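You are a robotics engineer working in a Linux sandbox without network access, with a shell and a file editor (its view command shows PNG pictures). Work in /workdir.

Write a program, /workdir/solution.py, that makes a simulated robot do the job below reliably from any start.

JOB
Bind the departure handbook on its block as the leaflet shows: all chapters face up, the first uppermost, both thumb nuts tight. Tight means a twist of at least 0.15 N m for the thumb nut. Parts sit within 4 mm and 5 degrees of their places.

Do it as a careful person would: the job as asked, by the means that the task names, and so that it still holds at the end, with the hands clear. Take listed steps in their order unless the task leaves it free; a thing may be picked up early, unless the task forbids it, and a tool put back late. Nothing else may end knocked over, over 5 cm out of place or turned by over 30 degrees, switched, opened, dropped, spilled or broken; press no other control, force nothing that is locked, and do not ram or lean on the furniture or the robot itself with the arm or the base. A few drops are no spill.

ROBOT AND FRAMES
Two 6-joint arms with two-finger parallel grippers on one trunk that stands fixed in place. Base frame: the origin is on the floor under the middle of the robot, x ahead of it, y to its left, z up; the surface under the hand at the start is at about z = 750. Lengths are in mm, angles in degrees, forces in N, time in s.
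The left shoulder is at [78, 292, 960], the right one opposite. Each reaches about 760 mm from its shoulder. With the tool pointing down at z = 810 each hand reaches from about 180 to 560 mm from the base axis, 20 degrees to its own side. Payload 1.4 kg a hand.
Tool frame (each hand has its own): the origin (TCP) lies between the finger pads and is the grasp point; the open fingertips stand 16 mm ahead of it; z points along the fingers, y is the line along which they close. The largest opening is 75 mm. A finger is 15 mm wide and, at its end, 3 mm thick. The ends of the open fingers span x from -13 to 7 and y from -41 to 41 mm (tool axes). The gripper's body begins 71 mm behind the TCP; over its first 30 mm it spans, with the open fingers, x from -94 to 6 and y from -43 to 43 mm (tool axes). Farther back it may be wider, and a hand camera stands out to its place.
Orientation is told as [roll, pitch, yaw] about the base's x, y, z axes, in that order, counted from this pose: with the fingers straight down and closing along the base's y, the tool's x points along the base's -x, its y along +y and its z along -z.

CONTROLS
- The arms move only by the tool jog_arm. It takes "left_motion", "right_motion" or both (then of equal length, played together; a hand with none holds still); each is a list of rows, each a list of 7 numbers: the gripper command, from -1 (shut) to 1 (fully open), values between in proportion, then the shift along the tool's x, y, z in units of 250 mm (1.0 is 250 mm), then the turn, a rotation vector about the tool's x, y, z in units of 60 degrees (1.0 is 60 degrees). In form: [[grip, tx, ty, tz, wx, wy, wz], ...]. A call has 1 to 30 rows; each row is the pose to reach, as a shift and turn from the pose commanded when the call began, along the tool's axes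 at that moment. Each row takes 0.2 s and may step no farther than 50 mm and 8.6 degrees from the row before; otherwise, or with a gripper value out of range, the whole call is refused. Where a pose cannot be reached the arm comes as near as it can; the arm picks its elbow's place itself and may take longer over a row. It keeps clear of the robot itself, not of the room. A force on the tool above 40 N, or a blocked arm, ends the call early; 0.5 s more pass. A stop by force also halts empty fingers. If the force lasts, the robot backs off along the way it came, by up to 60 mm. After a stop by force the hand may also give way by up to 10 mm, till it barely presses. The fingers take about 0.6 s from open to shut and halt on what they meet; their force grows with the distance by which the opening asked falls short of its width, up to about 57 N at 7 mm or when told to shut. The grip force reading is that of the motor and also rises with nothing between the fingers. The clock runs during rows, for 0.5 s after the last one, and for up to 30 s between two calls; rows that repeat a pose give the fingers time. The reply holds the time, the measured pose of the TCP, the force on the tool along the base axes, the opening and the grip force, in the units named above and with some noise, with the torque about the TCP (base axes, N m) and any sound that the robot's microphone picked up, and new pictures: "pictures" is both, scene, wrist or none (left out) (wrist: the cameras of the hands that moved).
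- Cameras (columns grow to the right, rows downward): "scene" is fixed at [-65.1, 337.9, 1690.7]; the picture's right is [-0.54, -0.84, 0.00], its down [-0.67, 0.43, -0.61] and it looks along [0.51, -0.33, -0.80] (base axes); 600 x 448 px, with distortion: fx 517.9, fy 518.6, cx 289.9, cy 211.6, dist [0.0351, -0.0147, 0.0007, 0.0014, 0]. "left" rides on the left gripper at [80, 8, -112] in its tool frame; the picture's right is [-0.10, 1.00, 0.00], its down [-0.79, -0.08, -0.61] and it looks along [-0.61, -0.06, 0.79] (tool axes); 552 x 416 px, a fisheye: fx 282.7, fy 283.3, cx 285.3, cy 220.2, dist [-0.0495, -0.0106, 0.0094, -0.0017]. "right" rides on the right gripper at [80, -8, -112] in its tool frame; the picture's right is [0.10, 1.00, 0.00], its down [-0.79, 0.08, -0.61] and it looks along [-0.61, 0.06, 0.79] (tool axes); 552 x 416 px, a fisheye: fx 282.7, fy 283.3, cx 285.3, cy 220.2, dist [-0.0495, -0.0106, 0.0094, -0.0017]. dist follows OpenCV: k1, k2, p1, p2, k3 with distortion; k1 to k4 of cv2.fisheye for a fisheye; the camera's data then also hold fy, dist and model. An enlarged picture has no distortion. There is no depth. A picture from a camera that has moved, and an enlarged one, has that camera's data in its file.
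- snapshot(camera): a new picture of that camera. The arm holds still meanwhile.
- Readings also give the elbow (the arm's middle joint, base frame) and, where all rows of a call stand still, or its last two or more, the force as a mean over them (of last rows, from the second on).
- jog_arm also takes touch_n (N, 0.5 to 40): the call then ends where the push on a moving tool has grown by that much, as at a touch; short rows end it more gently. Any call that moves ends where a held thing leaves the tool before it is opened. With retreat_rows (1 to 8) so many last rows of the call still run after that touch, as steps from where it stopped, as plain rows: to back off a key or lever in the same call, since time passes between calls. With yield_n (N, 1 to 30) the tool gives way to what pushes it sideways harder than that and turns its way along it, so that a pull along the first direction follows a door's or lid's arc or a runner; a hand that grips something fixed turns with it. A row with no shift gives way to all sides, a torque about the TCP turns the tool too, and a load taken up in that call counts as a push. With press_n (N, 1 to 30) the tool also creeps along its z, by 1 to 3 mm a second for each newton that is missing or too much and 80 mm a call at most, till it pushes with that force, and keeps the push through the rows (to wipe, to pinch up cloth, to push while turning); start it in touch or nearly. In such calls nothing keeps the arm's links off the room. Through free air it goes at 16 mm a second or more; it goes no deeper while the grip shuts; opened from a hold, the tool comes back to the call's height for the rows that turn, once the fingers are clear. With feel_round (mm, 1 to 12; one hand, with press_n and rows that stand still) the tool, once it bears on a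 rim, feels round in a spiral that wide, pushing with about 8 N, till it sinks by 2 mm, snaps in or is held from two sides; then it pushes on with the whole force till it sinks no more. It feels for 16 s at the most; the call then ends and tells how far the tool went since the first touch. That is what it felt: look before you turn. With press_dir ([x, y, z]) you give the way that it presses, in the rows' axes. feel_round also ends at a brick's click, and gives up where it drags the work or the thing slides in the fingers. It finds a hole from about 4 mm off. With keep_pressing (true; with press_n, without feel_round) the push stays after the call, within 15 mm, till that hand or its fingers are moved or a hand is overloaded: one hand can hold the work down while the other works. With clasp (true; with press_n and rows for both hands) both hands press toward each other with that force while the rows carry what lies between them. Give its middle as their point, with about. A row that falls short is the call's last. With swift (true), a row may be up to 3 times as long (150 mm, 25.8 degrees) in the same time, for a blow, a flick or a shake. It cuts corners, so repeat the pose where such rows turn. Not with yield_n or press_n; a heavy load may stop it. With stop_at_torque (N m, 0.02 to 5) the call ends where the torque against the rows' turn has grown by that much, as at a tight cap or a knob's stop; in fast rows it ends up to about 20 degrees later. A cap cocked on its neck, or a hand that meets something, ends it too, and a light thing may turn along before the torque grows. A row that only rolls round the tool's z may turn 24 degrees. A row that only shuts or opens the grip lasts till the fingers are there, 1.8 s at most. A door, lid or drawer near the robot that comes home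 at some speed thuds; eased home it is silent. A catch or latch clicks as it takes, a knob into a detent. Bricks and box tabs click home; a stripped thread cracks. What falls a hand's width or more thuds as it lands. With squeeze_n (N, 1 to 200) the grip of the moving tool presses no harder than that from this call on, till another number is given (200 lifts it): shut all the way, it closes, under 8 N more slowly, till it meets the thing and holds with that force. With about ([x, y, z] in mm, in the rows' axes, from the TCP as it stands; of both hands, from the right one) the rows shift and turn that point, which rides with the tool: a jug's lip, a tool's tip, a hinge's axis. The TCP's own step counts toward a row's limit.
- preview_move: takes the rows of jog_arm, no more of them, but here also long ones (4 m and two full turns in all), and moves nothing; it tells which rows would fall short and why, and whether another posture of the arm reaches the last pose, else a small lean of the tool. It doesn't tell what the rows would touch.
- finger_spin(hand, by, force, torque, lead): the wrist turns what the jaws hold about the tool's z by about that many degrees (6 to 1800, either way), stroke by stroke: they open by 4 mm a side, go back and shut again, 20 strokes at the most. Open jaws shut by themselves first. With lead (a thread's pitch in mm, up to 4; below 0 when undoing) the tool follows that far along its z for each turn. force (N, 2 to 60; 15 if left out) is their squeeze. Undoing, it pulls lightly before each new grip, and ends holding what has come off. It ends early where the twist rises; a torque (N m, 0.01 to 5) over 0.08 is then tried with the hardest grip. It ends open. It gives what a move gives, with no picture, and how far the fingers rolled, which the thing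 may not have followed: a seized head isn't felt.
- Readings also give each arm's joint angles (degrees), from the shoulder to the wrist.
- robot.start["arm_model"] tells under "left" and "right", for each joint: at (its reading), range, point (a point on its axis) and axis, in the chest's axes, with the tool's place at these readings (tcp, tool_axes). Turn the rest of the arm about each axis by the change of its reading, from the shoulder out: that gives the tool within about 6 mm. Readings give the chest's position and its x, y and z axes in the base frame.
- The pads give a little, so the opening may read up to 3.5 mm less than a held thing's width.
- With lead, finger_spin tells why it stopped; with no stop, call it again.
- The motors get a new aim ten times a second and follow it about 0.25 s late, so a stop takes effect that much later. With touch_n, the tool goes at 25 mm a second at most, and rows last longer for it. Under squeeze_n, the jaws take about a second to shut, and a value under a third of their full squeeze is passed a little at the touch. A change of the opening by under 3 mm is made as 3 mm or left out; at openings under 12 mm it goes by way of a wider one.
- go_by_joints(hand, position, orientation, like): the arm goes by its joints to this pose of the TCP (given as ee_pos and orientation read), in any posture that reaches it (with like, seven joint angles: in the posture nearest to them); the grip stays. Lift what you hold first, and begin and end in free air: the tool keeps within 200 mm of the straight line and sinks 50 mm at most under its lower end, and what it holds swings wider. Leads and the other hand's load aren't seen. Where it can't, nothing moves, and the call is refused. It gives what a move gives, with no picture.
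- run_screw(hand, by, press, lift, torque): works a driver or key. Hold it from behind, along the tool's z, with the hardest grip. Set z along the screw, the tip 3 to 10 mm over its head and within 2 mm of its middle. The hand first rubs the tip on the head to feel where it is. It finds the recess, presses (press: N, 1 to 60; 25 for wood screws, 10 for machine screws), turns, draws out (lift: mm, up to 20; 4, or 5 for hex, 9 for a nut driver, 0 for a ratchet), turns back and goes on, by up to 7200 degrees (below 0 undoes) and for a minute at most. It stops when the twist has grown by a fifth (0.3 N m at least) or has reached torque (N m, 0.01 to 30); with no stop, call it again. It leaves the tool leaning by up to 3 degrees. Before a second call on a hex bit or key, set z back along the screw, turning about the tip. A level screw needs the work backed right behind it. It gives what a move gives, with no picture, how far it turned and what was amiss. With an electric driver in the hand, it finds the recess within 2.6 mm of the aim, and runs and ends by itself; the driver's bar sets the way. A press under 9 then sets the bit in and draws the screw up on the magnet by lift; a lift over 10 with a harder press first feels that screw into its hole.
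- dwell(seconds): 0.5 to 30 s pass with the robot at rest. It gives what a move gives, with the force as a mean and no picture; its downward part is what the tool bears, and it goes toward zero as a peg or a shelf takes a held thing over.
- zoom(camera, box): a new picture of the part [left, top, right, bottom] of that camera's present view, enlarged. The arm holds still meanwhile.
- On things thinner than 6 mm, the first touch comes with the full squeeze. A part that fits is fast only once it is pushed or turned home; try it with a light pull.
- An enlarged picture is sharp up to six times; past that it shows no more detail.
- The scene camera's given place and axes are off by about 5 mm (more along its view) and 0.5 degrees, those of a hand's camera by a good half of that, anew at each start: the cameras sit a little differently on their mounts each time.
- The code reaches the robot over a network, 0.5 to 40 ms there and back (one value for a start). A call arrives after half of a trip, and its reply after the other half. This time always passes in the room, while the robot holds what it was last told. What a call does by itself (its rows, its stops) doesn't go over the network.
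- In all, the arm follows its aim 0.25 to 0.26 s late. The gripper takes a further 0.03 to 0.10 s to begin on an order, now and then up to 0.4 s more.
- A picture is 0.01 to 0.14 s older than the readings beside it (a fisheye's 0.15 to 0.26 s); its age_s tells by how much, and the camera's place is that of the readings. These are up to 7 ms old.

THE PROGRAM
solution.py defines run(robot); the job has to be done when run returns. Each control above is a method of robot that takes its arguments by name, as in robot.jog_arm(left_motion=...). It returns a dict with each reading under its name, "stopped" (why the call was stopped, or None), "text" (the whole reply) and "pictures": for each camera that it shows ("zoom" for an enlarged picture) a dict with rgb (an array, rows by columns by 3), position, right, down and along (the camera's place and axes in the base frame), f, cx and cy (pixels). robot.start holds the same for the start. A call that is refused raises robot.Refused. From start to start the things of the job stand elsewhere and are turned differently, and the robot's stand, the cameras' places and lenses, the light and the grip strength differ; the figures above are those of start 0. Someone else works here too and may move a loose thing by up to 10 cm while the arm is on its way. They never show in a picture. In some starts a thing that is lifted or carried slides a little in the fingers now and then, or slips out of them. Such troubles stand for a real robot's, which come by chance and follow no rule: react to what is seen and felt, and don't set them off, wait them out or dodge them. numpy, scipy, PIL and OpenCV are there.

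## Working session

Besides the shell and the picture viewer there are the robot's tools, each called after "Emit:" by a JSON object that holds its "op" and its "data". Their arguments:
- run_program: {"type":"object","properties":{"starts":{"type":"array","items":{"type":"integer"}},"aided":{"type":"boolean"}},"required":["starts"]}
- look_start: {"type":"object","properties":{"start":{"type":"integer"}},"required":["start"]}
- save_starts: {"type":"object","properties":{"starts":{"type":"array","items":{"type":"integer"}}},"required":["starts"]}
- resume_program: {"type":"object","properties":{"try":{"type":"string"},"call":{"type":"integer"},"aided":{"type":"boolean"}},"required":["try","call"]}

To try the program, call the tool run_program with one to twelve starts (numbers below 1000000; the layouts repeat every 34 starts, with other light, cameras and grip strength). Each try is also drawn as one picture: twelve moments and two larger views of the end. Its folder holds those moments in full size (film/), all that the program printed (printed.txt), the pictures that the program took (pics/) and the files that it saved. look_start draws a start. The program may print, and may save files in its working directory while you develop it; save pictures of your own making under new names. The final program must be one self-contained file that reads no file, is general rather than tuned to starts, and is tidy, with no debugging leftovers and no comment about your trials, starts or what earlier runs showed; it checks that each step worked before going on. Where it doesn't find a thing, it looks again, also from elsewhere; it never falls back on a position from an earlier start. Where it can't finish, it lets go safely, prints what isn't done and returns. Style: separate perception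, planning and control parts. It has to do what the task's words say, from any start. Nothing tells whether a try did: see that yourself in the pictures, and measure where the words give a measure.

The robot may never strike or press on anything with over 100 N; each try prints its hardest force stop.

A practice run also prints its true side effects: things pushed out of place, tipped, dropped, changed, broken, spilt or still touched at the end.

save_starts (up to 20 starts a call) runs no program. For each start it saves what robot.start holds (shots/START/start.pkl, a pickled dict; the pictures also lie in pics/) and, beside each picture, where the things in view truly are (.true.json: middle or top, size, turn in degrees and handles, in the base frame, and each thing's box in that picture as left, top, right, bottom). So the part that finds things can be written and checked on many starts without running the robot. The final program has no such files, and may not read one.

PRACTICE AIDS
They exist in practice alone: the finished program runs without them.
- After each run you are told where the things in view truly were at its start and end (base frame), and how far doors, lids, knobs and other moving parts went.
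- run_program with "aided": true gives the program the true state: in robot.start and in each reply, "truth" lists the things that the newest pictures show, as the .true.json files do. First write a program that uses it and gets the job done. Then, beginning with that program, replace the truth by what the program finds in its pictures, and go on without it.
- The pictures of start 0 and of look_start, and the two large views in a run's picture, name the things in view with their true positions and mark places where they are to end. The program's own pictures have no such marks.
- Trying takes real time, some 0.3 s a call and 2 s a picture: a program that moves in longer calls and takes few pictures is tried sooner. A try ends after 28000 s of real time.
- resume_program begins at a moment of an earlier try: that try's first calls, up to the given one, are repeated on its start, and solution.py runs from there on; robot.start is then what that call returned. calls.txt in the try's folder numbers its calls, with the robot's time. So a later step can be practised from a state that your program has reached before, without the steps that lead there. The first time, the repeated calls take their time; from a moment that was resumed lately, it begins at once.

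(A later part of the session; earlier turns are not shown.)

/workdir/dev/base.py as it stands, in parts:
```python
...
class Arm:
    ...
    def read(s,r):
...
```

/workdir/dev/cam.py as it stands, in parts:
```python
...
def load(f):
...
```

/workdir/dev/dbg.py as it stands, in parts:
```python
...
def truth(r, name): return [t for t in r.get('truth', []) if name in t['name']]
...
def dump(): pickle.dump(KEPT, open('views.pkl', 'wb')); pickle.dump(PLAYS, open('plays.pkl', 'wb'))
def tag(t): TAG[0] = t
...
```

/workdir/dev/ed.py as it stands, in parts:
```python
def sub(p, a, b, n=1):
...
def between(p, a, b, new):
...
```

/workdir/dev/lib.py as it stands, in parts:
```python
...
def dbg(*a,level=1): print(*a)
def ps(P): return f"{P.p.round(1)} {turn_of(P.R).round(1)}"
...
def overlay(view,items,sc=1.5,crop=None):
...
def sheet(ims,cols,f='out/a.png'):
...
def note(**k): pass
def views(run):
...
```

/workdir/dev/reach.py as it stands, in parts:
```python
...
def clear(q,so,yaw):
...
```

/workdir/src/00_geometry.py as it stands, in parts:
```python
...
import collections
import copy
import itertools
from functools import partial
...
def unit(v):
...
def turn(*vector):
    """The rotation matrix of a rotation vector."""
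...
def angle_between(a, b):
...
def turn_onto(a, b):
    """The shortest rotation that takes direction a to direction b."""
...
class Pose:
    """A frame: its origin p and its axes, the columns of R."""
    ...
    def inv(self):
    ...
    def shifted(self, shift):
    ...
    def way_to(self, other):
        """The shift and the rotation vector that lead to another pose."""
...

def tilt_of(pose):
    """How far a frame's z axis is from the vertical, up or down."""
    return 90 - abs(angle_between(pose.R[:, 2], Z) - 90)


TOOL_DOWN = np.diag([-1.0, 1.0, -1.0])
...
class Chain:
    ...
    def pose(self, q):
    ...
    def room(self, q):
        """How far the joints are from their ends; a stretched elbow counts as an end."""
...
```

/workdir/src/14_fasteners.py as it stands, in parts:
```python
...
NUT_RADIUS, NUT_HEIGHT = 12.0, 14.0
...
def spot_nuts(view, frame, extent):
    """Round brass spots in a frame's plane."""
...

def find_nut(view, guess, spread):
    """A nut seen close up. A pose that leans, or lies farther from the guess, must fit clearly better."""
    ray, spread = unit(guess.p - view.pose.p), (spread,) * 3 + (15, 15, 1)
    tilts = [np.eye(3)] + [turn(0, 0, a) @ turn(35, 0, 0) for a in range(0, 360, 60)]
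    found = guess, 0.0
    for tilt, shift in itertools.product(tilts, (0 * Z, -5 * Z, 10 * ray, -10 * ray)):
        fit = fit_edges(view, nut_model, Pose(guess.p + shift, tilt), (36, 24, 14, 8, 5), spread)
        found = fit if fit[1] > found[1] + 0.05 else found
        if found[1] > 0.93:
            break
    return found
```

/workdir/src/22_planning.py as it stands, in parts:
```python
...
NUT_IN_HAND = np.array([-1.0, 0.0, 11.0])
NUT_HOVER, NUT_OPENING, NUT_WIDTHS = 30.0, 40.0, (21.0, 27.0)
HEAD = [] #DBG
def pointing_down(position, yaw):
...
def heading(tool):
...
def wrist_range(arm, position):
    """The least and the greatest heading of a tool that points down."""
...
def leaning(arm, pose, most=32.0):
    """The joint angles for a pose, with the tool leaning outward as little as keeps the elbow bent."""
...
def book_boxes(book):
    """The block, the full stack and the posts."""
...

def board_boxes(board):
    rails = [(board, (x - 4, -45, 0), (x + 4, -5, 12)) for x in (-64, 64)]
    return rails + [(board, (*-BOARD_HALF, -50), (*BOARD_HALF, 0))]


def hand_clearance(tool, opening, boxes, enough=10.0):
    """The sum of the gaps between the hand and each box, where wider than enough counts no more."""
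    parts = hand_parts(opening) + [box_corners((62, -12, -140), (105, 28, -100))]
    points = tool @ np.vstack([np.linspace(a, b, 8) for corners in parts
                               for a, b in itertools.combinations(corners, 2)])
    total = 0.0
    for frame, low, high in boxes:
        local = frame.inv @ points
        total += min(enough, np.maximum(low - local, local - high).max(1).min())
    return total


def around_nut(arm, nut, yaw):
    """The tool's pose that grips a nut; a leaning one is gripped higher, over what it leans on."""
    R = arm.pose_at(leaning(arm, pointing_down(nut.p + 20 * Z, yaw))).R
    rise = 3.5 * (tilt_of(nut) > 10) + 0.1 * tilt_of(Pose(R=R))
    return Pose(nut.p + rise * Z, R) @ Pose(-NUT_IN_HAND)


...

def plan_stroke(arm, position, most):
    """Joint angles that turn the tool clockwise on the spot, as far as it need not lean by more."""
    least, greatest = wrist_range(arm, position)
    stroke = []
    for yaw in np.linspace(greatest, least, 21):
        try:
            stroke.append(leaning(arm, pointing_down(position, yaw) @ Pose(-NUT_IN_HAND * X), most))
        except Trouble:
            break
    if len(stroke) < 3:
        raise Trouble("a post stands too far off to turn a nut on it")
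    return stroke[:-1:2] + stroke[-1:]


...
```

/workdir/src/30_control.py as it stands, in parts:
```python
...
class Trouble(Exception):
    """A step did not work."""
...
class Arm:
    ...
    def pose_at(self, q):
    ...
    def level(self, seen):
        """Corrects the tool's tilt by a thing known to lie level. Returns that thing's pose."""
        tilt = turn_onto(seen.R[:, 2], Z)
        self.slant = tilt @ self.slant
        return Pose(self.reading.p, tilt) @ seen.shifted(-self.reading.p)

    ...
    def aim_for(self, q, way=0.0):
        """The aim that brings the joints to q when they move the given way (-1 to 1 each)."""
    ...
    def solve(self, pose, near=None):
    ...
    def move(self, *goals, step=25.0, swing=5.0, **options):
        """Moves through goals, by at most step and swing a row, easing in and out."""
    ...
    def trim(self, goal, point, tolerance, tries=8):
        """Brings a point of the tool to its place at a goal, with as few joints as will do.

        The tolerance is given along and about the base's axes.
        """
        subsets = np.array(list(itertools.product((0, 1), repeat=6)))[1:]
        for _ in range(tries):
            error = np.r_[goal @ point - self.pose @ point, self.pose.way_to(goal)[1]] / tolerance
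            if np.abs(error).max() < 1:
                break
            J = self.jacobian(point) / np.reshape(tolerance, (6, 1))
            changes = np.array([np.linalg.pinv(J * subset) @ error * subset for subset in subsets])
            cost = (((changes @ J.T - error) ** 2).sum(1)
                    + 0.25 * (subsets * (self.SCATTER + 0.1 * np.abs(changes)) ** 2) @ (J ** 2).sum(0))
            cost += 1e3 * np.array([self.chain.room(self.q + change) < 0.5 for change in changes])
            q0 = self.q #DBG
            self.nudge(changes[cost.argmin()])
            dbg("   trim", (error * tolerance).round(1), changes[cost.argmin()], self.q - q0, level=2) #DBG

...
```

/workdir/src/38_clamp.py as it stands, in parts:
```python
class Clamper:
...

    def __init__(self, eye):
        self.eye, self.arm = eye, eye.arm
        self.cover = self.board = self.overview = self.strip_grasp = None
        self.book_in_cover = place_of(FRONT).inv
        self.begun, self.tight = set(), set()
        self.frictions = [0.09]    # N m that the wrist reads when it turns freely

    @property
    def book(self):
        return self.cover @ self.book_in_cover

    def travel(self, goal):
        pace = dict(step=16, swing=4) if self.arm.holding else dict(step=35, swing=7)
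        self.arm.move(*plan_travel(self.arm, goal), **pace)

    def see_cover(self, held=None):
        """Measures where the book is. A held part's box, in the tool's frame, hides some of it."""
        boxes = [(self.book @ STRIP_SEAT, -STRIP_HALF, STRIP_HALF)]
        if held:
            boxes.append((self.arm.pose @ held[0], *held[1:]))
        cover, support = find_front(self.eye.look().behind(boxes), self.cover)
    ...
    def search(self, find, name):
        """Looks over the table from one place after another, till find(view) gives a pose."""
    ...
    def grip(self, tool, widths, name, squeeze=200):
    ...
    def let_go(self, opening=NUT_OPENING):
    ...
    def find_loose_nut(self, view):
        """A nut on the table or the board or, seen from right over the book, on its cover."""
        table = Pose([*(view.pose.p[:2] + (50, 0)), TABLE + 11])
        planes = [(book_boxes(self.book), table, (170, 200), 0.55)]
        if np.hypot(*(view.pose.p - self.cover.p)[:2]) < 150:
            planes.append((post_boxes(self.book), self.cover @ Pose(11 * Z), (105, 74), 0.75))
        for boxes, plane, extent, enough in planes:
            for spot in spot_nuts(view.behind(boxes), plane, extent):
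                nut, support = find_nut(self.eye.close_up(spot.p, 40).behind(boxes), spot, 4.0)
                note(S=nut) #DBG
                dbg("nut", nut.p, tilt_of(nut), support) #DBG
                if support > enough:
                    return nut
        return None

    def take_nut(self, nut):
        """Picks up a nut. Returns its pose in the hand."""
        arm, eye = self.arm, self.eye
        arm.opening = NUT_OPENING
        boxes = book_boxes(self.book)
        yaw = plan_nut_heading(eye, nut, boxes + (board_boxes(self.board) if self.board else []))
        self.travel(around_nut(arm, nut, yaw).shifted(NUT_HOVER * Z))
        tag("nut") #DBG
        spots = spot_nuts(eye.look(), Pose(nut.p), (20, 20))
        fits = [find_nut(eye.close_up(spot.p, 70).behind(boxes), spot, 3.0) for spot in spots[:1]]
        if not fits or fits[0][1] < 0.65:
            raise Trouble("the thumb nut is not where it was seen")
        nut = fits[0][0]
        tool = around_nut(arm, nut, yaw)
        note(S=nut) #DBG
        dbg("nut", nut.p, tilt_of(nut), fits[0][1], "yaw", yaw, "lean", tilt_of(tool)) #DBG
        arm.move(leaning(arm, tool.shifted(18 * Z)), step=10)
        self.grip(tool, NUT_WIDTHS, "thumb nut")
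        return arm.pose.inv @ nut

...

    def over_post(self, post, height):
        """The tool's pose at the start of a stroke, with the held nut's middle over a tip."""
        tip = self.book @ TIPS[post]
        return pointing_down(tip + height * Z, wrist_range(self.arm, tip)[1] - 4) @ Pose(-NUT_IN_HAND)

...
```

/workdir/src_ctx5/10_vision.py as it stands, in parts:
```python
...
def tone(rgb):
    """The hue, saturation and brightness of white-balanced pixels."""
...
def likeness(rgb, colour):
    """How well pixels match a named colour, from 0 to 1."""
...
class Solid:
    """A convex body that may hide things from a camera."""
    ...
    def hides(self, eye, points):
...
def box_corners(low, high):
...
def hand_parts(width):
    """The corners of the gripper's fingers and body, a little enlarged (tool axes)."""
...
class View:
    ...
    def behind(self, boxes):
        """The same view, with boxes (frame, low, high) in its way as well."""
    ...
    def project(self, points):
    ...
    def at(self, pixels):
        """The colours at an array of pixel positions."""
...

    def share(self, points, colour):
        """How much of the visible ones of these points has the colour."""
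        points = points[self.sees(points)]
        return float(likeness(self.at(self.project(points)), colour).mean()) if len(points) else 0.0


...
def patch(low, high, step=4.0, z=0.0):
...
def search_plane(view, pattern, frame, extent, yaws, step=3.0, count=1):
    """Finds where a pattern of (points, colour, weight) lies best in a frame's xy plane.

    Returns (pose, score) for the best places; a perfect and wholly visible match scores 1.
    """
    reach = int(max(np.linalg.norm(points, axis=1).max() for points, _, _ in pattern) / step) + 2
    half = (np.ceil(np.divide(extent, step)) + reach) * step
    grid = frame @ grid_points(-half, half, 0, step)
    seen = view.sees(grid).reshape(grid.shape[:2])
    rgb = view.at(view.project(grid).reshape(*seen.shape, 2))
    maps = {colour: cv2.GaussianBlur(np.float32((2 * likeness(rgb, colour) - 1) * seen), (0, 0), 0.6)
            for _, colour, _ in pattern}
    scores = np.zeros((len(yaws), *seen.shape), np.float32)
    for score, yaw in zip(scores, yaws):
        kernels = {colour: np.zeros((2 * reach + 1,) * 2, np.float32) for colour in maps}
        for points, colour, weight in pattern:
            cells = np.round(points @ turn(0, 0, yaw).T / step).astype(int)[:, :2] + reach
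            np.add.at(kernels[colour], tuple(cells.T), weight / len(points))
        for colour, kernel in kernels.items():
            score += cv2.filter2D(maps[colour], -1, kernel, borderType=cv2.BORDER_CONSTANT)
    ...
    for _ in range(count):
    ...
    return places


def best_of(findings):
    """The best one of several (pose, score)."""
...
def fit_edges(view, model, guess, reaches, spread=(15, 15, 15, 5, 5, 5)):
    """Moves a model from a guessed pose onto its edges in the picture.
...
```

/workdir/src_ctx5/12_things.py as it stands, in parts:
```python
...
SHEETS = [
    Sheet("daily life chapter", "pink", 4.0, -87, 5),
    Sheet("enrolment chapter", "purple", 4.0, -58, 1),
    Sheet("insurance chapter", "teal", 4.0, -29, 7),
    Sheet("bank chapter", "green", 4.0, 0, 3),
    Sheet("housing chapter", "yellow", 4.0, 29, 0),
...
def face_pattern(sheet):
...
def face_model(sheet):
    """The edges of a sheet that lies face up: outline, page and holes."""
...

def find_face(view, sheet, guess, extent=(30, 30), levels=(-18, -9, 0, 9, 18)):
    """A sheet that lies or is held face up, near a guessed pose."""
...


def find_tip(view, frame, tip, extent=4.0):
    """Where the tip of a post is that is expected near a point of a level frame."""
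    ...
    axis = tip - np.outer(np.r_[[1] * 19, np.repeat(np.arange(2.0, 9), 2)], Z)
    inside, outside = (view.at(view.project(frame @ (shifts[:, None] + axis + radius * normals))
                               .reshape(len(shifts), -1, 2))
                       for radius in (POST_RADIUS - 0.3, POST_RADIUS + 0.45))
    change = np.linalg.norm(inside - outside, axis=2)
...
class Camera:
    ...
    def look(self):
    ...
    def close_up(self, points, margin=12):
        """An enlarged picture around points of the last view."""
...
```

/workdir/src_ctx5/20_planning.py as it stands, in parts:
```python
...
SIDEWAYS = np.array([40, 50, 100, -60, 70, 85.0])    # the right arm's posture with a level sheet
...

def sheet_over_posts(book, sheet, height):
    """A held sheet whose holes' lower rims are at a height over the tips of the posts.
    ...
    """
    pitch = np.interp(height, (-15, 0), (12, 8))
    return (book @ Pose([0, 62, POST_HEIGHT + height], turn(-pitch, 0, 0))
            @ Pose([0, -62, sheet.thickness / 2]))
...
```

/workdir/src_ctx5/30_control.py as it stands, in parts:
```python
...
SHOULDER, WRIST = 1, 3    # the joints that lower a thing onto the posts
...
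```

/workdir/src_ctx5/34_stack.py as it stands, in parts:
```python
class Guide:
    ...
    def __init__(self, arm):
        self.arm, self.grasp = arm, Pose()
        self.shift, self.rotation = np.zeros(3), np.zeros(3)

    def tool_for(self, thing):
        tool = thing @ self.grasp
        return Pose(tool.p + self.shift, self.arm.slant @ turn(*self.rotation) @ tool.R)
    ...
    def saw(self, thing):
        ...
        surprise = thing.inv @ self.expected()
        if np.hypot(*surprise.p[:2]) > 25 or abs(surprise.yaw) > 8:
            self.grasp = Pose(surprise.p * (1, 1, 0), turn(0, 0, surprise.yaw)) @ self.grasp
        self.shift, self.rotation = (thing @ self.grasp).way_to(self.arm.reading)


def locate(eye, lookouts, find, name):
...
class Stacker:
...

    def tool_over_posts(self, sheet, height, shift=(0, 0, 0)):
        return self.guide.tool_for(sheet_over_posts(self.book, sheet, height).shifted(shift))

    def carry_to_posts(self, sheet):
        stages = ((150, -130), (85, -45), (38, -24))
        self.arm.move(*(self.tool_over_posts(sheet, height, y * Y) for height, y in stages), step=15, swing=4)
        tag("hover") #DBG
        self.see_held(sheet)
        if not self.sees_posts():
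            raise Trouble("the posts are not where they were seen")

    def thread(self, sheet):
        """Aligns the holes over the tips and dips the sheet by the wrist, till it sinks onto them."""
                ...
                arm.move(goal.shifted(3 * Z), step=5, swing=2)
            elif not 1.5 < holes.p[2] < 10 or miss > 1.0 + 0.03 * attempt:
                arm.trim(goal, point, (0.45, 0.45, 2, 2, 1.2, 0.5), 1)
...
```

```bash
cd /workdir && cat > /tmp/p.py <<'E'
exec(open('dev/ed.py').read())
sub('src/20_planning.py','def sheet_over_posts(book, sheet, height):','def sheet_over_posts(book, sheet, height, pitch=8.0):')
sub('src/20_planning.py','    pitch = np.interp(height, (-15, 0), (12, 8))\n','    pitch = np.interp(height, (-15, 0), (max(pitch, 12), pitch))\n')
between('src/34_stack.py','    def tool_over_posts','        tag("hover")','''    def tool_over_posts(self, sheet, height, shift=(0, 0, 0)):
        """The tool's pose for a sheet over the posts, steep enough for the wrist to keep some room."""
        for pitch in np.arange(8, 16, 0.5):
            tool = self.guide.tool_for(sheet_over_posts(self.book, sheet, height, pitch).shifted(shift))
            if (self.arm.solve(tool, SIDEWAYS)[0] - self.arm.chain.low)[WRIST] > 5.5:
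                break
        return tool

    def carry_to_posts(self, sheet):
        stages = ((150, -130), (90, -45), (38 if self.guide.tied else 55, -24))
        self.arm.move(*(self.tool_over_posts(sheet, height, y * Y) for height, y in stages), step=15, swing=4)
''')
between('src/34_stack.py','        self.shift, self.rotation = np.zeros(3), np.zeros(3)\n','\n    def tool_for','        self.shift, self.rotation, self.tied = np.zeros(3), np.zeros(3), False\n')
sub('src/34_stack.py','if np.hypot(*surprise.p[:2]) > 25 or abs(surprise.yaw) > 8:','if self.tied and (np.hypot(*surprise.p[:2]) > 25 or abs(surprise.yaw) > 8):')
sub('src/34_stack.py','.way_to(self.arm.reading)\n','.way_to(self.arm.reading)\n        self.tied = True\n')
sub('src/34_stack.py','elif not 1.5 < holes.p[2] < 10 or','elif not 1.5 - 0.2 * attempt < holes.p[2] < 10 or')
between('src/12_things.py','def find_face','def find_tip','''def find_face(view, sheet, guess):
    """A sheet that is held face up, near a guessed pose or, failing that, farther around it."""
    model, pattern, spread = face_model(sheet), face_pattern(sheet), (10, 10, 10, 4, 4, 3)
    found = fit_edges(view, model, guess, (12, 7, 4, 3), spread)
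    for extent, yaws, levels in ((30, range(-12, 13, 3), range(-18, 19, 9)),
                                 (80, range(-30, 31, 3), range(-50, 31, 10))):
        if found[1] > 0.8:
            break
        places = [search_plane(view, pattern, guess.shifted(level * Z), (extent, extent), yaws)[0]
                  for level in levels]
        places.sort(key=lambda place: -place[1])
        found = best_of([found] + [fit_edges(view, model, place, (18, 12, 7, 4, 3), spread)
                                   for place, _ in places[:3]])
    return found


''')
sub('src/30_control.py','''            cost += 1e3 * np.array([self.chain.room(self.q + change) < 0.5 for change in changes])
''','''            aims = self.aim_for(self.q, np.sign(changes)) + changes
            cost += 1e3 * np.array([self.chain.room(aim) < 0.5 for aim in np.where(subsets, aims, self.q)])
''')
E
python3 /tmp/p.py; grep -n "find_face" src/*.py; cat > dev/t25.py <<'E'
exec(open('/workdir/dev/lib.py').read())
import os
rng=np.random.default_rng(0)
V=views('035_start58')
for v in V:
    if v.tag=='hover' and 'S' in v.n and v.n['k']==3:
        t=time.time();P,s=find_face(v,SHEETS[3],v.n['S']);print(ps(v.n['S'].inv@P),round(s,2),round(time.time()-t,1))
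for r in ('035_start39','035_start89','035_start100'):
  o=[]
  for v in views(r):
    if v.tag=='hover' and 'S' in v.n:
        G=v.n['S']@Pose(rng.uniform(-1,1,3)*(55,35,30)+10*Z,turn(*rng.uniform(-1,1,3)*(7,6,20)))
        t=time.time();P,s=find_face(v,SHEETS[v.n['k']],G);o.append(f"{np.linalg.norm(P@(62*Y)-v.n['S']@(62*Y)):.1f}/{s:.2f}/{time.time()-t:.1f}s")
  print(r,*o)
E
python3 dev/t25.py
grep -B4 -A3 "held thing left" runs/035_start99/log.txt runs/035_start60/log.txt -h | cut -c1-150 | tail -50; grep -B6 -A6 TROUBLE runs/035_start79/log.txt | cut -c1-150
```

```text
src/12_things.py:173:def find_face(view, sheet, guess):
src/34_stack.py:135:        seen, support = find_face(self.watcher.look(), sheet, self.guide.expected())
[28.5  0.7  5.3] [-3.5 -0.5  0.2] 0.94 0.4
[31.9  0.5  3. ] [-1.4 -0.  -0. ] 0.98 0.4
[29.6  0.4  4.3] [-3.  -0.4  0.1] 0.95 0.4
[31.4  0.6  3.3] [-1.3 -0.3  0.1] 0.96 0.4
[31.9  0.8  3.2] [-0.6 -0.3  0.1] 0.96 0.4
035_start39 13.1/0.77/1.4s 0.0/1.00/0.4s 0.0/0.99/0.4s 0.0/0.96/0.4s 0.1/0.99/0.3s 0.0/0.99/0.4s 0.1/0.99/0.4s 0.0/0.99/0.3s
035_start89 19.9/0.99/0.3s 0.1/0.98/0.3s 0.1/0.98/0.3s 0.0/0.93/0.4s 0.0/0.99/0.3s 0.0/0.98/1.2s 0.0/0.95/0.3s 30.9/0.76/1.2s
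035_start100 0.1/1.00/0.3s 0.0/1.00/0.3s 0.3/0.99/0.3s 0.0/0.96/0.3s 0.0/0.99/0.3s 0.1/0.99/0.3s 0.0/0.96/0.3s 0.1/0.97/1.2s
trim [-1.2 -0.6 -3.8 0.1 0.6 -0.7] [0.13 0.54 0. 0. 0.17 -0.42] [0.1 0.74 -0.12 0.15 0.15 -0.51]
shut 23.7 [-0.6 0.8 0.5] [-0.4 0. -0.3]
tighten 0.15 0.07 86.43 23.7 [-0.1 1.5 -0.9 0.7 0.1 -1.9] []
tighten 0.12 0.07 64.01 23.4 [0.6 1.8 -1.2 1.2 -0.1 -1.9] []
REPLY 1054.5 stopped in row 9 (left hand): the held thing left the tool; the commanded pose is now the measured one
TROUBLE the left arm was stopped: stopped in row 9 (left hand): the held thing left the tool; the commanded pose is now the measured one
arrive cover [510.5 220.9 841.1] [-0.2 -0.1 1.6] 0.98
arrive cover [510.5 221. 840.9] [0. -0. 1.6] 0.92
trim [0. 1. -4.6 -0.1 0.5 0.3] [-0.13 0.68 0. -0.24 0. 0.16] [-0.35 0.02 -0.06 -0.35 0.1 -0.03]
--
trim [-0.8 -1.3 -3.2 -0.2 -0.2 0. ] [0. 0.18 0.84 -1.22 0.16 -0.24] [-0.01 0.18 1.31 -1.49 0.55 -0.15]
trim [1.2 2. 2. 0.2 -0. 0.4] [0. -0. -0.32 0. -0.4 0. ] [-0.12 -0.11 -0.91 -0.05 -0.24 -0.05]
trim [-3.4 -0.5 -4.8 -0.4 0.8 0.2] [0. 0.19 -0. 1.01 -0.39 0. ] [-0.11 0.67 0.09 1.06 -0.64 0.01]
shut 3.4 [-1.1 -0.9 -0.1]
REPLY 82.3 stopped in row 6 (right hand): the held thing left the tool; the commanded pose is now the measured one
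TROUBLE the right arm was stopped: stopped in row 6 (right hand): the held thing left the tool; the commanded pose is now the measured one
posts [0.2 -0.3 0. ] [0. 0. 0.1] 0.86
posts [0.1 0.1 0. ] [0. 0. 0.] 0.89
lies [0. 0. 0.] [0. 0. 0.] 0.0
--
nut [497.72 338.21 759.59] 1.35 0.91 yaw 68.2 lean 0.0
trim [-2.1 -0.3 -3.1 0.1 0.4 0.1] [0. 0.43 0. 0.13 0. 0. ] [-0.01 0.61 0.01 0.32 0. -0.04]
shut 23.2 [0.4 0.1 0.8] [-0.2 0.3 0.1]
REPLY 508.6 heard: thud
REPLY 508.6 stopped in row 22 (left hand): the held thing left the tool; the commanded pose is now the measured one
TROUBLE the left arm was stopped: stopped in row 22 (left hand): the held thing left the tool; the commanded pose is now the measured one
arrive cover [456.1 217. 842.1] [-0.1 0.3 -1.4] 0.98
arrive cover [456.3 217.3 842.2] [0. 0. -1.4] 0.95
seated [0. -0.2 3.2] [-1. -0.2 -0. ] 0.1
--
spots [(array([422., 500., 762.]), 0.8), (array([406., 484., 762.]), -0.01), (array([396., 516., 762.]), -0.1), (array([428., 478., 762.]), -0.17)]
nut [417.57 496.28 768.51] 2.43 0.89 yaw 51.82 lean 0.0
trim [-2.2 -1.5 -2.7 -0.1 0.3 -0.3] [0. -0. 0.73 -0.42 0. 0. ] [-0.05 -0.06 0.54 -0.29 -0.07 0.04]
shut 23.2 [-0.7 -0. -1.4] [0.1 -0.1 -0.4]
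REPLY 574.6 stopped in row 8 (left hand): the held thing left the tool; the commanded pose is now the measured one
TROUBLE the left arm was stopped: stopped in row 8 (left hand): the held thing left the tool; the commanded pose is now the measured one
arrive cover [456.4 218.3 842.3] [-0.1 0. -1.2] 0.82
arrive cover [456.4 218.4 842.2] [-0. -0. -1.2] 0.97
seated [-0.1 -0.2 3. ] [0.1 0.3 -0. ] 0.13
strip lies [0.3 -0.8 2.5] [-0. -0.1 0.5] 0.91
===== screw on the near thumb nut 420.6 983
board [456.1 259.1 756.5] [-0.2 0. 4.7] 0.92
spots [(array([436., 318., 761.]), 0.96), (array([508., 198., 761.]), 0.92), (array([596., 312., 761.]), 0.32), (array([598., 200., 761.]), 0.31)]
nut [435.83 319.06 760.9 ] 31.1 0.82
spots [(array([436., 317., 761.]), 0.95), (array([416., 339., 761.]), 0.07), (array([416., 299., 761.]), -0.12), (array([456., 299., 761.]), -0.13)]
TROUBLE the thumb nut is not where it was seen
board [455.5 260.3 756.7] [-0.3 -0.1 4.8] 0.91
spots [(array([437., 319., 761.]), 0.96), (array([507., 199., 761.]), 0.93), (array([601., 309., 761.]), 0.31), (array([601., 195., 761.]), 0.3)]
nut [435.29 319.89 762.65] 31.39 0.82
spots [(array([437., 316., 763.]), 0.94), (array([415., 340., 763.]), 0.09), (array([421., 300., 763.]), -0.13), (array([455., 330., 763.]), -0.14)]
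nut [436.58 318.91 760.67] 37.08 0.68 yaw 89.3 lean 0.0
trim [-0.3 -0.7 -1.5 -0. 0.1 0.1] [0.09 0.22 0. 0. 0. 0.4 ] [0.1 0.36 -0.06 0.04 -0.08 0.61]
```

```bash
cd /workdir && cat > dev/t29.py <<'E'
exec(open('/workdir/dev/lib.py').read())
ims=[]
def add(v,m=None):
    im=overlay(v,[(nut_model,v.n['S'])] if 'S' in v.n and v.model is None else [],1);ims.append(cv2.resize(im,(int(300*im.shape[1]/im.shape[0]),300),interpolation=cv2.INTER_AREA))
V=views('035_start60');I=[i for i,v in enumerate(V) if v.tag=='nut' and v.model is None]
for i in I[-2:]:
    for j in (i-3,i-2,i-1,i):add(V[j])
V=views('035_start79');I=[i for i,v in enumerate(V) if v.tag=='nut' and v.model is None]
for i in I[:2]:
    for j in (i-3,i-2,i-1,i):add(V[j])
sheet([np.hstack(ims[i:i+4]) for i in range(0,len(ims),4)],1)
E
python3 dev/t29.py
```

```text
(no output)
```

View /workdir/out/a.png

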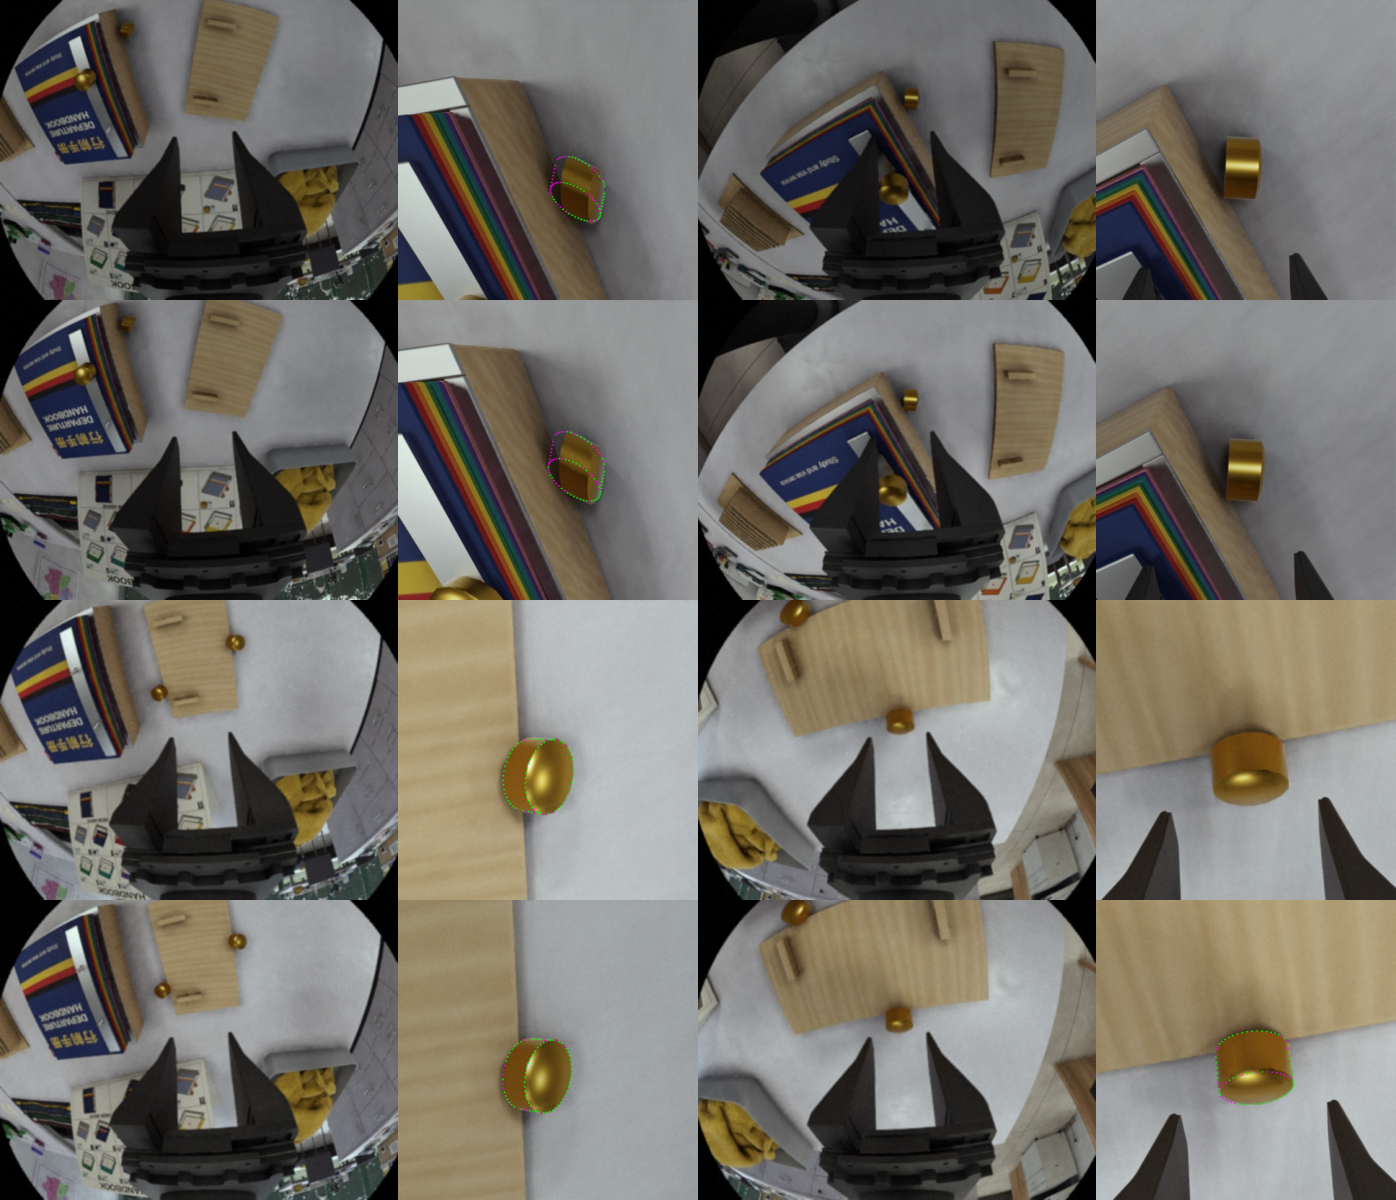

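```bash
cd /workdir && cat > dev/t30.py <<'E'
exec(open('/workdir/dev/lib.py').read())
import os
def bore(view,nut):
    eye=nut.inv@view.pose.p
    face=np.sign(eye[2])*NUT_HEIGHT/2*Z
    ring=np.array([turn(0,0,a)@X for a in range(0,360,20)])
    shifts=patch((-2,-2),(2,2),0.4)+face
    inner,outer=(tone(view.at(view.project(nut@(shifts[:,None]+r*ring)).reshape(len(shifts),-1,2)))[2] for r in (1.8,3.7))
    return np.percentile(outer-inner,25,axis=1).max(),np.median(outer-inner,axis=1).max(),np.degrees(np.arcsin(abs(unit(eye)[2])))
R=[]
for d in sorted(glob.glob('runs/03[025]_*')):
    r=os.path.basename(d)
    for i,v in enumerate(views(r)):
        if v.model is None and 'S' in v.n:
            nut,s=fit_edges(v,nut_model,v.n['S'],(5,),(1,1,1,2,2,1))
            if s>0.6 and np.ptp(v.project(nut@np.array([[-12,0,0],[12,0,0],[0,12,0],[0,-12,0]])),axis=0).max()>50:
                R.append((*bore(v,nut),r,i,v.tag,s,v,nut))
R.sort(key=lambda x:-x[0])
print(len(R))
for x in R[:22]:print(np.round(x[:3],2),*x[3:6],round(x[6],2))
pickle.dump([(x[3],x[4]) for x in R],open('/tmp/nutviews.pkl','wb'))
sheet([cv2.resize(overlay(x[7],[],1,(x[8].p,(260,260))),(170,170),interpolation=cv2.INTER_AREA) for x in R[:21]],7)
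E
python3 dev/t30.py
```

```text
226
[ 1.97  2.06 63.66] 032_start13 15 round 0.94
[ 1.26  1.39 75.7 ] 032_start17 23 round 0.77
[ 1.24  1.43 76.31] 032_start17 19 round 0.77
[ 1.24  1.31 74.71] 032_start17 15 round 0.94
[ 1.06  1.21 62.31] 032_start13 17 nut 0.94
[ 0.99  1.11 62.08] 032_start17 25 nut 0.65
[ 0.99  1.24 85.17] 032_start17 17 nut 0.65
[ 0.8   1.   62.18] 032_start17 21 nut 0.69
[ 0.43  0.55 64.15] 035_start89 127 arrive 0.83
[ 0.42  0.54 64.35] 030_start36 121 arrive 0.89
[ 0.42  0.51 65.38] 035_start64 164 nut 0.98
[ 0.42  0.54 64.55] 035_start88 116 nut 0.86
[ 0.41  0.51 63.98] 030_start36 152 arrive 0.86
[ 0.38  0.45 66.11] 032_start55 21 nut 0.89
[ 0.36  0.47 64.38] 035_start39 113 arrive 0.92
[ 0.35  0.48 63.99] 030_start69 132 arrive 0.86
[ 0.35  0.46 65.1 ] 030_start69 114 arrive 0.89
[ 0.35  0.45 64.18] 030_start69 143 arrive 0.92
[ 0.35  0.52 58.73] 030_start41 96 arrive 0.82
[ 0.34  0.44 64.41] 030_start69 118 nut 0.92
[ 0.32  0.46 63.97] 030_start38 164 arrive 0.91
[ 0.32  0.48 63.66] 030_start48 161 arrive 0.88
```

View /workdir/out/a.png

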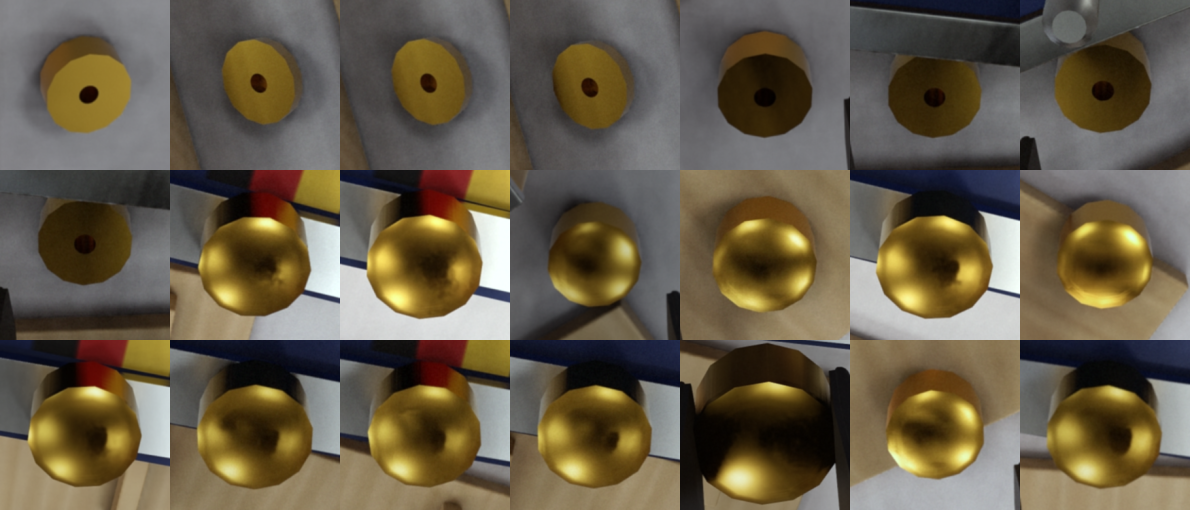

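```bash
cd /workdir && cat > /tmp/p.py <<'E'
exec(open('dev/ed.py').read())
sub('src/00_geometry.py','''def tilt_of(pose):
    """How far a frame's z axis is from the vertical, up or down."""
    return 90 - abs(angle_between(pose.R[:, 2], Z) - 90)
''','''def tilt_of(pose):
    """How far a frame's z axis is from the vertical, up or down."""
    return 90 - abs(angle_between(pose.axis, Z) - 90)
''')
sub('src/00_geometry.py','''    @property
    def yaw(self):''','''    @property
    def axis(self):
        return self.R[:, 2]

    @property
    def yaw(self):''')
sub('src/30_control.py','turn_onto(seen.R[:, 2], Z)','turn_onto(seen.axis, Z)')
between('src/14_fasteners.py','def find_nut(view','','''def shows_bore(view, face):
    """Whether a face of a nut is the flat one with the dark bore, and not the dome."""
    ring = np.array([turn(0, 0, a) @ X for a in range(0, 360, 20)])
    middles = patch((-2, -2), (2, 2), 0.4)[:, None]
    inner, outer, beyond = (tone(view.colours(face @ (middles + radius * ring)))[2]
                            for radius in (1.8, 3.7, 5.6))
    BORE.append(np.median(outer - inner - np.abs(beyond - outer), axis=1).max()) #DBG
    return np.median(outer - inner - np.abs(beyond - outer), axis=1).max() > 0.25


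def find_nut(view, guess, spread):
    """A nut seen close up, with z toward its dome. A pose unlike the guess must fit clearly better."""
    ray, spread = unit(guess.p - view.pose.p), (spread,) * 3 + (15, 15, 1)
    tilts = [turn(0, 0, a) @ turn(35, 0, 0) for a in range(0, 360, 60)]
    tilts += [turn(0, 0, a) @ turn(90, 0, 0) for a in range(0, 180, 30)]
    nut, support = guess, 0.0
    for shift, R in itertools.product((0 * Z, -5 * Z, 10 * ray, -10 * ray), [guess.R, np.eye(3)] + tilts):
        fit = fit_edges(view, nut_model, Pose(guess.p + shift, R), (36, 24, 14, 8, 5), spread)
        if fit[1] > support + 0.05:
            nut, support = fit
        if support > 0.9:
            break
    over = Pose(R=turn(180, 0, 0))
    nut = nut @ over if nut.axis @ ray > 0 else nut
    if nut.axis @ ray > -0.25:
        return nut @ over if nut.axis @ guess.axis < 0 else nut, support
    return nut @ over if shows_bore(view, nut @ Pose(NUT_HEIGHT / 2 * Z)) else nut, support


''')
sub('src/14_fasteners.py','def shows_bore','BORE = [] #DBG\ndef shows_bore')
sub('src/10_vision.py','''    def share(self, points, colour):''','''    def colours(self, points):
        """The colours at an array of points in space."""
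        return self.at(self.project(points).reshape(*points.shape[:-1], 2))

    def share(self, points, colour):''')
sub('src/10_vision.py','likeness(self.at(self.project(points)), colour)','likeness(self.colours(points), colour)')
sub('src/10_vision.py','rgb = view.at(view.project(grid).reshape(*seen.shape, 2))','rgb = view.colours(grid)')
sub('src/12_things.py','''    inside, outside = (view.at(view.project(frame @ (shifts[:, None] + axis + radius * normals))
                               .reshape(len(shifts), -1, 2))
''','''    inside, outside = (view.colours(frame @ (shifts[:, None] + axis + radius * normals))
''')
between('src/22_planning.py','def around_nut','def plan_stroke','''def attitudes(arm, point, tilt):
    """How the tool may stand over a nut. It pitches for one that is tilted too far to fall flat."""
    pitches, count = ((0, -42, 33), 25) if tilt > 50 else ((0,), 41)
    for yaw, pitch in itertools.product(np.linspace(*wrist_range(arm, point), count)[1:-1], pitches):
        pose = pointing_down(point + 20 * Z, yaw) @ Pose(R=turn(0, pitch, 0))
        with contextlib.suppress(Trouble):
            yield arm.pose_at(leaning(arm, pose, 3 if pitch else 32)).R


def around_nut(nut, R):
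    """The tool's pose that grips a nut: high where it leans on something, deep where it is on edge."""
    rise = np.interp(tilt_of(nut), (9, 11, 50, 70), (0, 3.5, 3.5, -3)) + 0.1 * tilt_of(Pose(R=R))
    return Pose(nut.p + rise * Z, R) @ Pose(-NUT_IN_HAND)


def plan_nut_grip(camera, nut, boxes):
    """The tool's axes for gripping a nut: from above its dome, clear of the boxes and in view."""
    solids = [Solid(frame @ box_corners(*box)) for frame, *box in boxes]
    around, options = nut.p + patch((-16, -16), (16, 16), z=3), []
    for R in attitudes(camera.arm, nut.p, angle_between(nut.axis, Z)):
        tool = around_nut(nut, R)
        eye = tool @ camera.place.p + NUT_HOVER * Z
        hidden = np.any([solid.hides(eye, around) for solid in solids], 0).mean()
        askew = abs(angle_between(R[:, 1], nut.axis) - 90)
        faults = (1.5 * max(askew - 5, 0) + 15 * hidden + 0.01 * abs(heading(tool) - 50)
                  + 0.4 * min(tilt_of(tool), 20) + 0.4 * max(angle_between(nut.axis, -tool.axis), 40))
        options.append((R, hand_clearance(tool, boxes) - faults))
        HEAD.append((round(options[-1][1], 1), round(heading(tool)), round(tilt_of(tool)), round(hand_clearance(tool, boxes), 1), round(askew), round(hidden, 2))) #DBG
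    if not options:
        raise Trouble("a thumb nut lies out of reach")
    return best_of(options)[0]


def plan_set_down(arm, spot, held, boxes):
    """The tool's pose that holds a nut just over a spot, as nearly dome up as it can."""
    options = []
    for R in attitudes(arm, spot, angle_between(held.axis, -Z)):
        tilt = angle_between(R @ held.axis, Z)
        depth = np.abs(turn(tilt, 0, 0) @ Z) @ (0, NUT_RADIUS, NUT_HEIGHT / 2)
        tool = Pose(spot + (depth + 1.5) * Z, R) @ Pose(-held.p * (1, 0, 1))
        faults = 0.4 * min(tilt_of(tool), 20) + 0.4 * max(tilt, 40) + 0.01 * abs(heading(tool) - 50)
        options.append((tool, hand_clearance(tool, boxes) - faults))
    if not options:
        raise Trouble("there is no spot within reach to set the thumb nut down")
    return best_of(options)[0]


''')
between('src/22_planning.py','def hand_clearance','def attitudes','''def hand_clearance(tool, boxes):
    """Sums the gaps between the hand and each box: wide ones count no more, and overlaps threefold."""
    parts = hand_parts(NUT_OPENING) + [box_corners((62, -12, -140), (105, 28, -100))]
    points = tool @ np.vstack([np.linspace(a, b, 8) for corners in parts
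                               for a, b in itertools.combinations(corners, 2)])
    total = 0.0
    for frame, low, high in boxes:
        local = frame.inv @ points
        gap = np.maximum(low - local, local - high).max(1).min()
        total += min(10.0, gap, 3 * gap + 8)
    return total


''')
sub('src/22_planning.py','def board_boxes','''def far_side(book):
    """The space behind the block, where the leaflet and other things stand."""
    return book, (150, -900, -100), (900, 900, 40)


def board_boxes''')
sub('src/00_geometry.py','import copy\n','import contextlib\nimport copy\n')
between('src/38_clamp.py','    def take_nut','    def over_post','''    def obstacles(self):
        return book_boxes(self.book) + (board_boxes(self.board) if self.board else [])

    def take_nut(self, nut):
        """Picks up a nut. Returns its pose in the hand."""
        arm, eye, boxes = self.arm, self.eye, self.obstacles()
        for _ in range(3):
            R, expected = plan_nut_grip(eye, nut, boxes), nut.axis
            self.travel(around_nut(nut, R).shifted(NUT_HOVER * Z))
            tag("nut") #DBG
            fits = [find_nut(eye.close_up(spot.p, 70).behind(book_boxes(self.book)), Pose(spot.p, nut.R), 3.0)
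                    for spot in spot_nuts(eye.look(), Pose(nut.p), (20, 20))[:1]]
            if not fits or fits[0][1] < 0.55:
                raise Trouble("the thumb nut is not where it was seen")
            nut = fits[0][0]
            note(S=nut) #DBG
            dbg("nut", nut.p, angle_between(nut.axis, Z), fits[0][1], "yaw", heading(arm.pose), "lean", tilt_of(arm.pose), "bore", BORE[-1:], max(HEAD)); HEAD.clear(); BORE.clear() #DBG
            if angle_between(nut.axis, expected) < 15:
                break
        tool = around_nut(nut, R)
        arm.move(leaning(arm, tool.shifted(18 * Z)), step=10)
        self.grip(tool, NUT_WIDTHS, "thumb nut")
        return arm.pose.inv @ nut

    def see_held_nut(self):
        """The pose of the held nut's lower face in the tool's frame."""
        arm = self.arm
        guess = Pose(arm.pose @ NUT_IN_HAND)
        nut, support = find_nut(self.eye.close_up(guess.p, 56), guess, 3.0)
        held = arm.pose.inv @ (nut if support > 0.4 else guess @ Pose(R=turn(0, 30, 0)))
        note(S=nut) #DBG
        dbg("held", held.p, angle_between(held.axis, -Z), BORE[-1:], support) #DBG
        if angle_between(held.axis, -Z) > 7 or np.linalg.norm(held.p - NUT_IN_HAND) > 5:
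            self.set_nut_down(held)
            raise Trouble("the thumb nut does not sit square in the fingers")
        return Pose(held @ (-NUT_HEIGHT / 2 * Z), TOOL_DOWN)

    def set_nut_down(self, held):
        """Lets the held nut settle on a free spot of the board."""
        spots = self.board @ patch((-70, 24), (70, 24), 10) if self.board else self.cover @ [1.5 * Z]
        taken = [self.overview.share(spot + patch((-30, -30), (30, 30), 3, 10), "brass") for spot in spots]
        spot = spots[np.argmin(1000 * np.array(taken) + 0.02 * np.abs(spots[:, 0] - 400))]
        tool = plan_set_down(self.arm, spot, held, self.obstacles() + [far_side(self.book)])
        tag("setdown") #DBG
        self.travel(tool.shifted(20 * Z))
        self.arm.move(leaning(self.arm, tool), step=6)
        dbg("setdown", spot, "yaw", heading(tool), "lean", tilt_of(tool), "tilt", angle_between((tool @ held).axis, Z), self.arm.force, self.arm.pose.p - tool.p, [(t["centre"], t["tilt"]) for t in truth(self.arm.reply, "nut")]) #DBG
        self.let_go()

    def fetch_nut(self):
        """Takes a nut, and sets it down to take it anew till it sits square in the fingers."""
        for _ in range(8):
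            held = self.take_nut(self.search(self.find_loose_nut, "loose thumb nut"))
            if angle_between(held.axis, -Z) < 10 and tilt_of(self.arm.pose) < 2:
                return
            self.set_nut_down(held)
        raise Trouble("the thumb nut does not come to sit square in the fingers")

''')
sub('src/38_clamp.py','dbg("nut", nut.p, tilt_of(nut), support) #DBG','dbg("loose", nut.p, angle_between(nut.axis, Z), BORE[-1:], support) #DBG')
E
python3 /tmp/p.py; ./build.sh; cat > dev/t31.py <<'E'
exec(open('/workdir/dev/lib.py').read())
from multiprocessing import Pool
L=pickle.load(open('/tmp/nutviews.pkl','rb'))
runs=sorted({r for r,i in L})
def job(r):
    V=views(r);o=[];rng=np.random.default_rng(0)
    for rr,i in L:
        if rr!=r:continue
        v=V[i];old=v.n['S'];BORE.clear();t=time.time()
        nut,s=find_nut(v,Pose(old.p+rng.normal(0,1.5,3)+(2*Z if v.tag in('nut','round') else 0)),3.0)
        o.append((r,i,v.tag,round(np.linalg.norm(nut.p-old.p),1),round(tilt_of(old)),round(angle_between(nut.axis,Z)),round(s,2),round(float(BORE[-1]),2) if BORE else None,round(time.time()-t,1)))
    return o
R=sum(Pool(8).map(job,runs),[])
for x in R:
    if x[5]>12 or x[4]>12 or x[3]>4:print(*x)
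print('dome max',sorted(x[7] for x in R if x[7] is not None and x[5]<90)[-6:],'time',np.mean([x[8] for x in R]))
E
nproc; OMP_NUM_THREADS=1 python3 dev/t31.py
```

```text
2014 solution.py
2
Still running in the background as job /tmp/bash_jobs.1000/12a6b4a6554b (pid 8285).
```

```bash
cd /workdir && top -bn1 | head -14 | tail -9; free -m; kill -- -$(cat /tmp/bash_jobs.1000/12a6b4a6554b/pid); sed -i 's/R=sum(Pool(8).map(job,runs),\[\])/R=sum(map(job,runs),[])/' dev/t31.py; OMP_NUM_THREADS=1 timeout 550 python3 dev/t31.py
```

```text
  PID USER      PR  NI    VIRT    RES    SHR S  %CPU  %MEM     TIME+ COMMAND
    1 root      10 -10   66748  13868   9976 S   0.0   0.3   1:58.74 process_a+
    2 root      20   0       0      0      0 S   0.0   0.0   0:00.01 kthreadd
    3 root      20   0       0      0      0 S   0.0   0.0   0:00.00 pool_work+
    4 root       0 -20       0      0      0 I   0.0   0.0   0:00.00 kworker/R+
    5 root       0 -20       0      0      0 I   0.0   0.0   0:00.00 kworker/R+
    6 root       0 -20       0      0      0 I   0.0   0.0   0:00.00 kworker/R+
    7 root       0 -20       0      0      0 I   0.0   0.0   0:00.00 kworker/R+
               total        used        free      shared  buff/cache   available
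Mem:            3984        1443        2622          13          84        2540
Swap:              0           0           0
030_start36 152 arrive 0.2 2 178 0.91 0.39 0.3
030_start38 139 round 0.5 33 33 0.93 -0.0 0.1
030_start38 141 nut 0.1 36 35 0.8 0.03 0.7
030_start41 117 round 0.9 12 14 0.91 0.04 0.1
030_start52 119 nut 0.6 28 24 0.96 0.06 0.0
030_start52 117 round 0.5 26 26 0.99 0.06 0.0
030_start69 143 arrive 0.3 2 178 0.91 0.34 0.0
032_start12 15 round 13.9 12 8 0.86 0.0 0.7
032_start12 19 round 13.4 9 12 0.83 0.03 0.7
032_start13 15 round 2.4 2 179 0.9 2.05 0.7
032_start13 17 nut 0.2 2 179 0.93 1.18 0.0
032_start17 23 round 3.5 31 179 0.95 1.39 0.2
032_start17 19 round 3.5 30 179 0.95 1.39 0.0
032_start17 15 round 0.9 1 179 0.97 1.29 0.0
032_start17 25 nut 0.2 2 179 0.65 1.06 0.8
032_start17 17 nut 4.4 30 179 0.83 1.17 0.9
032_start17 21 nut 4.4 56 150 0.7 0.87 0.8
032_start52 13 nut 0.3 23 22 0.96 0.06 0.0
032_start52 11 round 0.6 28 28 0.99 0.06 0.0
035_start100 111 nut 0.7 28 28 0.77 0.01 0.7
035_start100 135 round 1.3 30 30 0.92 -0.01 0.0
035_start100 137 nut 2.3 30 25 0.9 0.0 0.0
035_start100 109 round 1.7 29 29 0.8 -0.05 0.7
035_start39 92 nut 0.0 26 26 0.85 0.01 0.7
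035_start39 90 round 1.7 26 26 0.89 0.01 0.7
035_start51 152 round 0.7 15 15 0.85 -0.0 0.6
035_start53 233 nut 1.3 37 36 0.8 0.01 0.7
035_start53 231 round 1.8 34 34 0.77 -0.01 0.7
035_start60 133 round 4.2 38 2 0.88 0.05 0.7
035_start60 169 round 2.1 50 50 0.61 None 0.7
035_start64 137 round 0.1 26 27 0.78 -0.0 0.7
035_start64 139 nut 0.9 25 20 0.91 0.06 0.0
035_start79 101 nut 3.6 37 34 0.71 0.04 0.7
035_start79 125 round 1.4 22 22 0.87 -0.01 0.7
035_start79 99 round 1.7 31 32 0.79 -0.03 0.7
035_start79 95 round 1.6 31 31 0.79 -0.01 0.7
035_start79 127 nut 1.1 12 22 0.92 0.04 0.0
035_start88 116 nut 0.4 1 179 0.85 0.25 0.7
035_start88 112 round 1.5 27 27 0.74 0.05 0.7
035_start88 114 nut 1.1 27 28 0.84 0.01 0.7
035_start89 127 arrive 0.8 2 178 0.86 0.36 0.7
dome max [0.19, 0.19, 0.2, 0.2, 0.2, 0.23] time 0.32035398230088497
```

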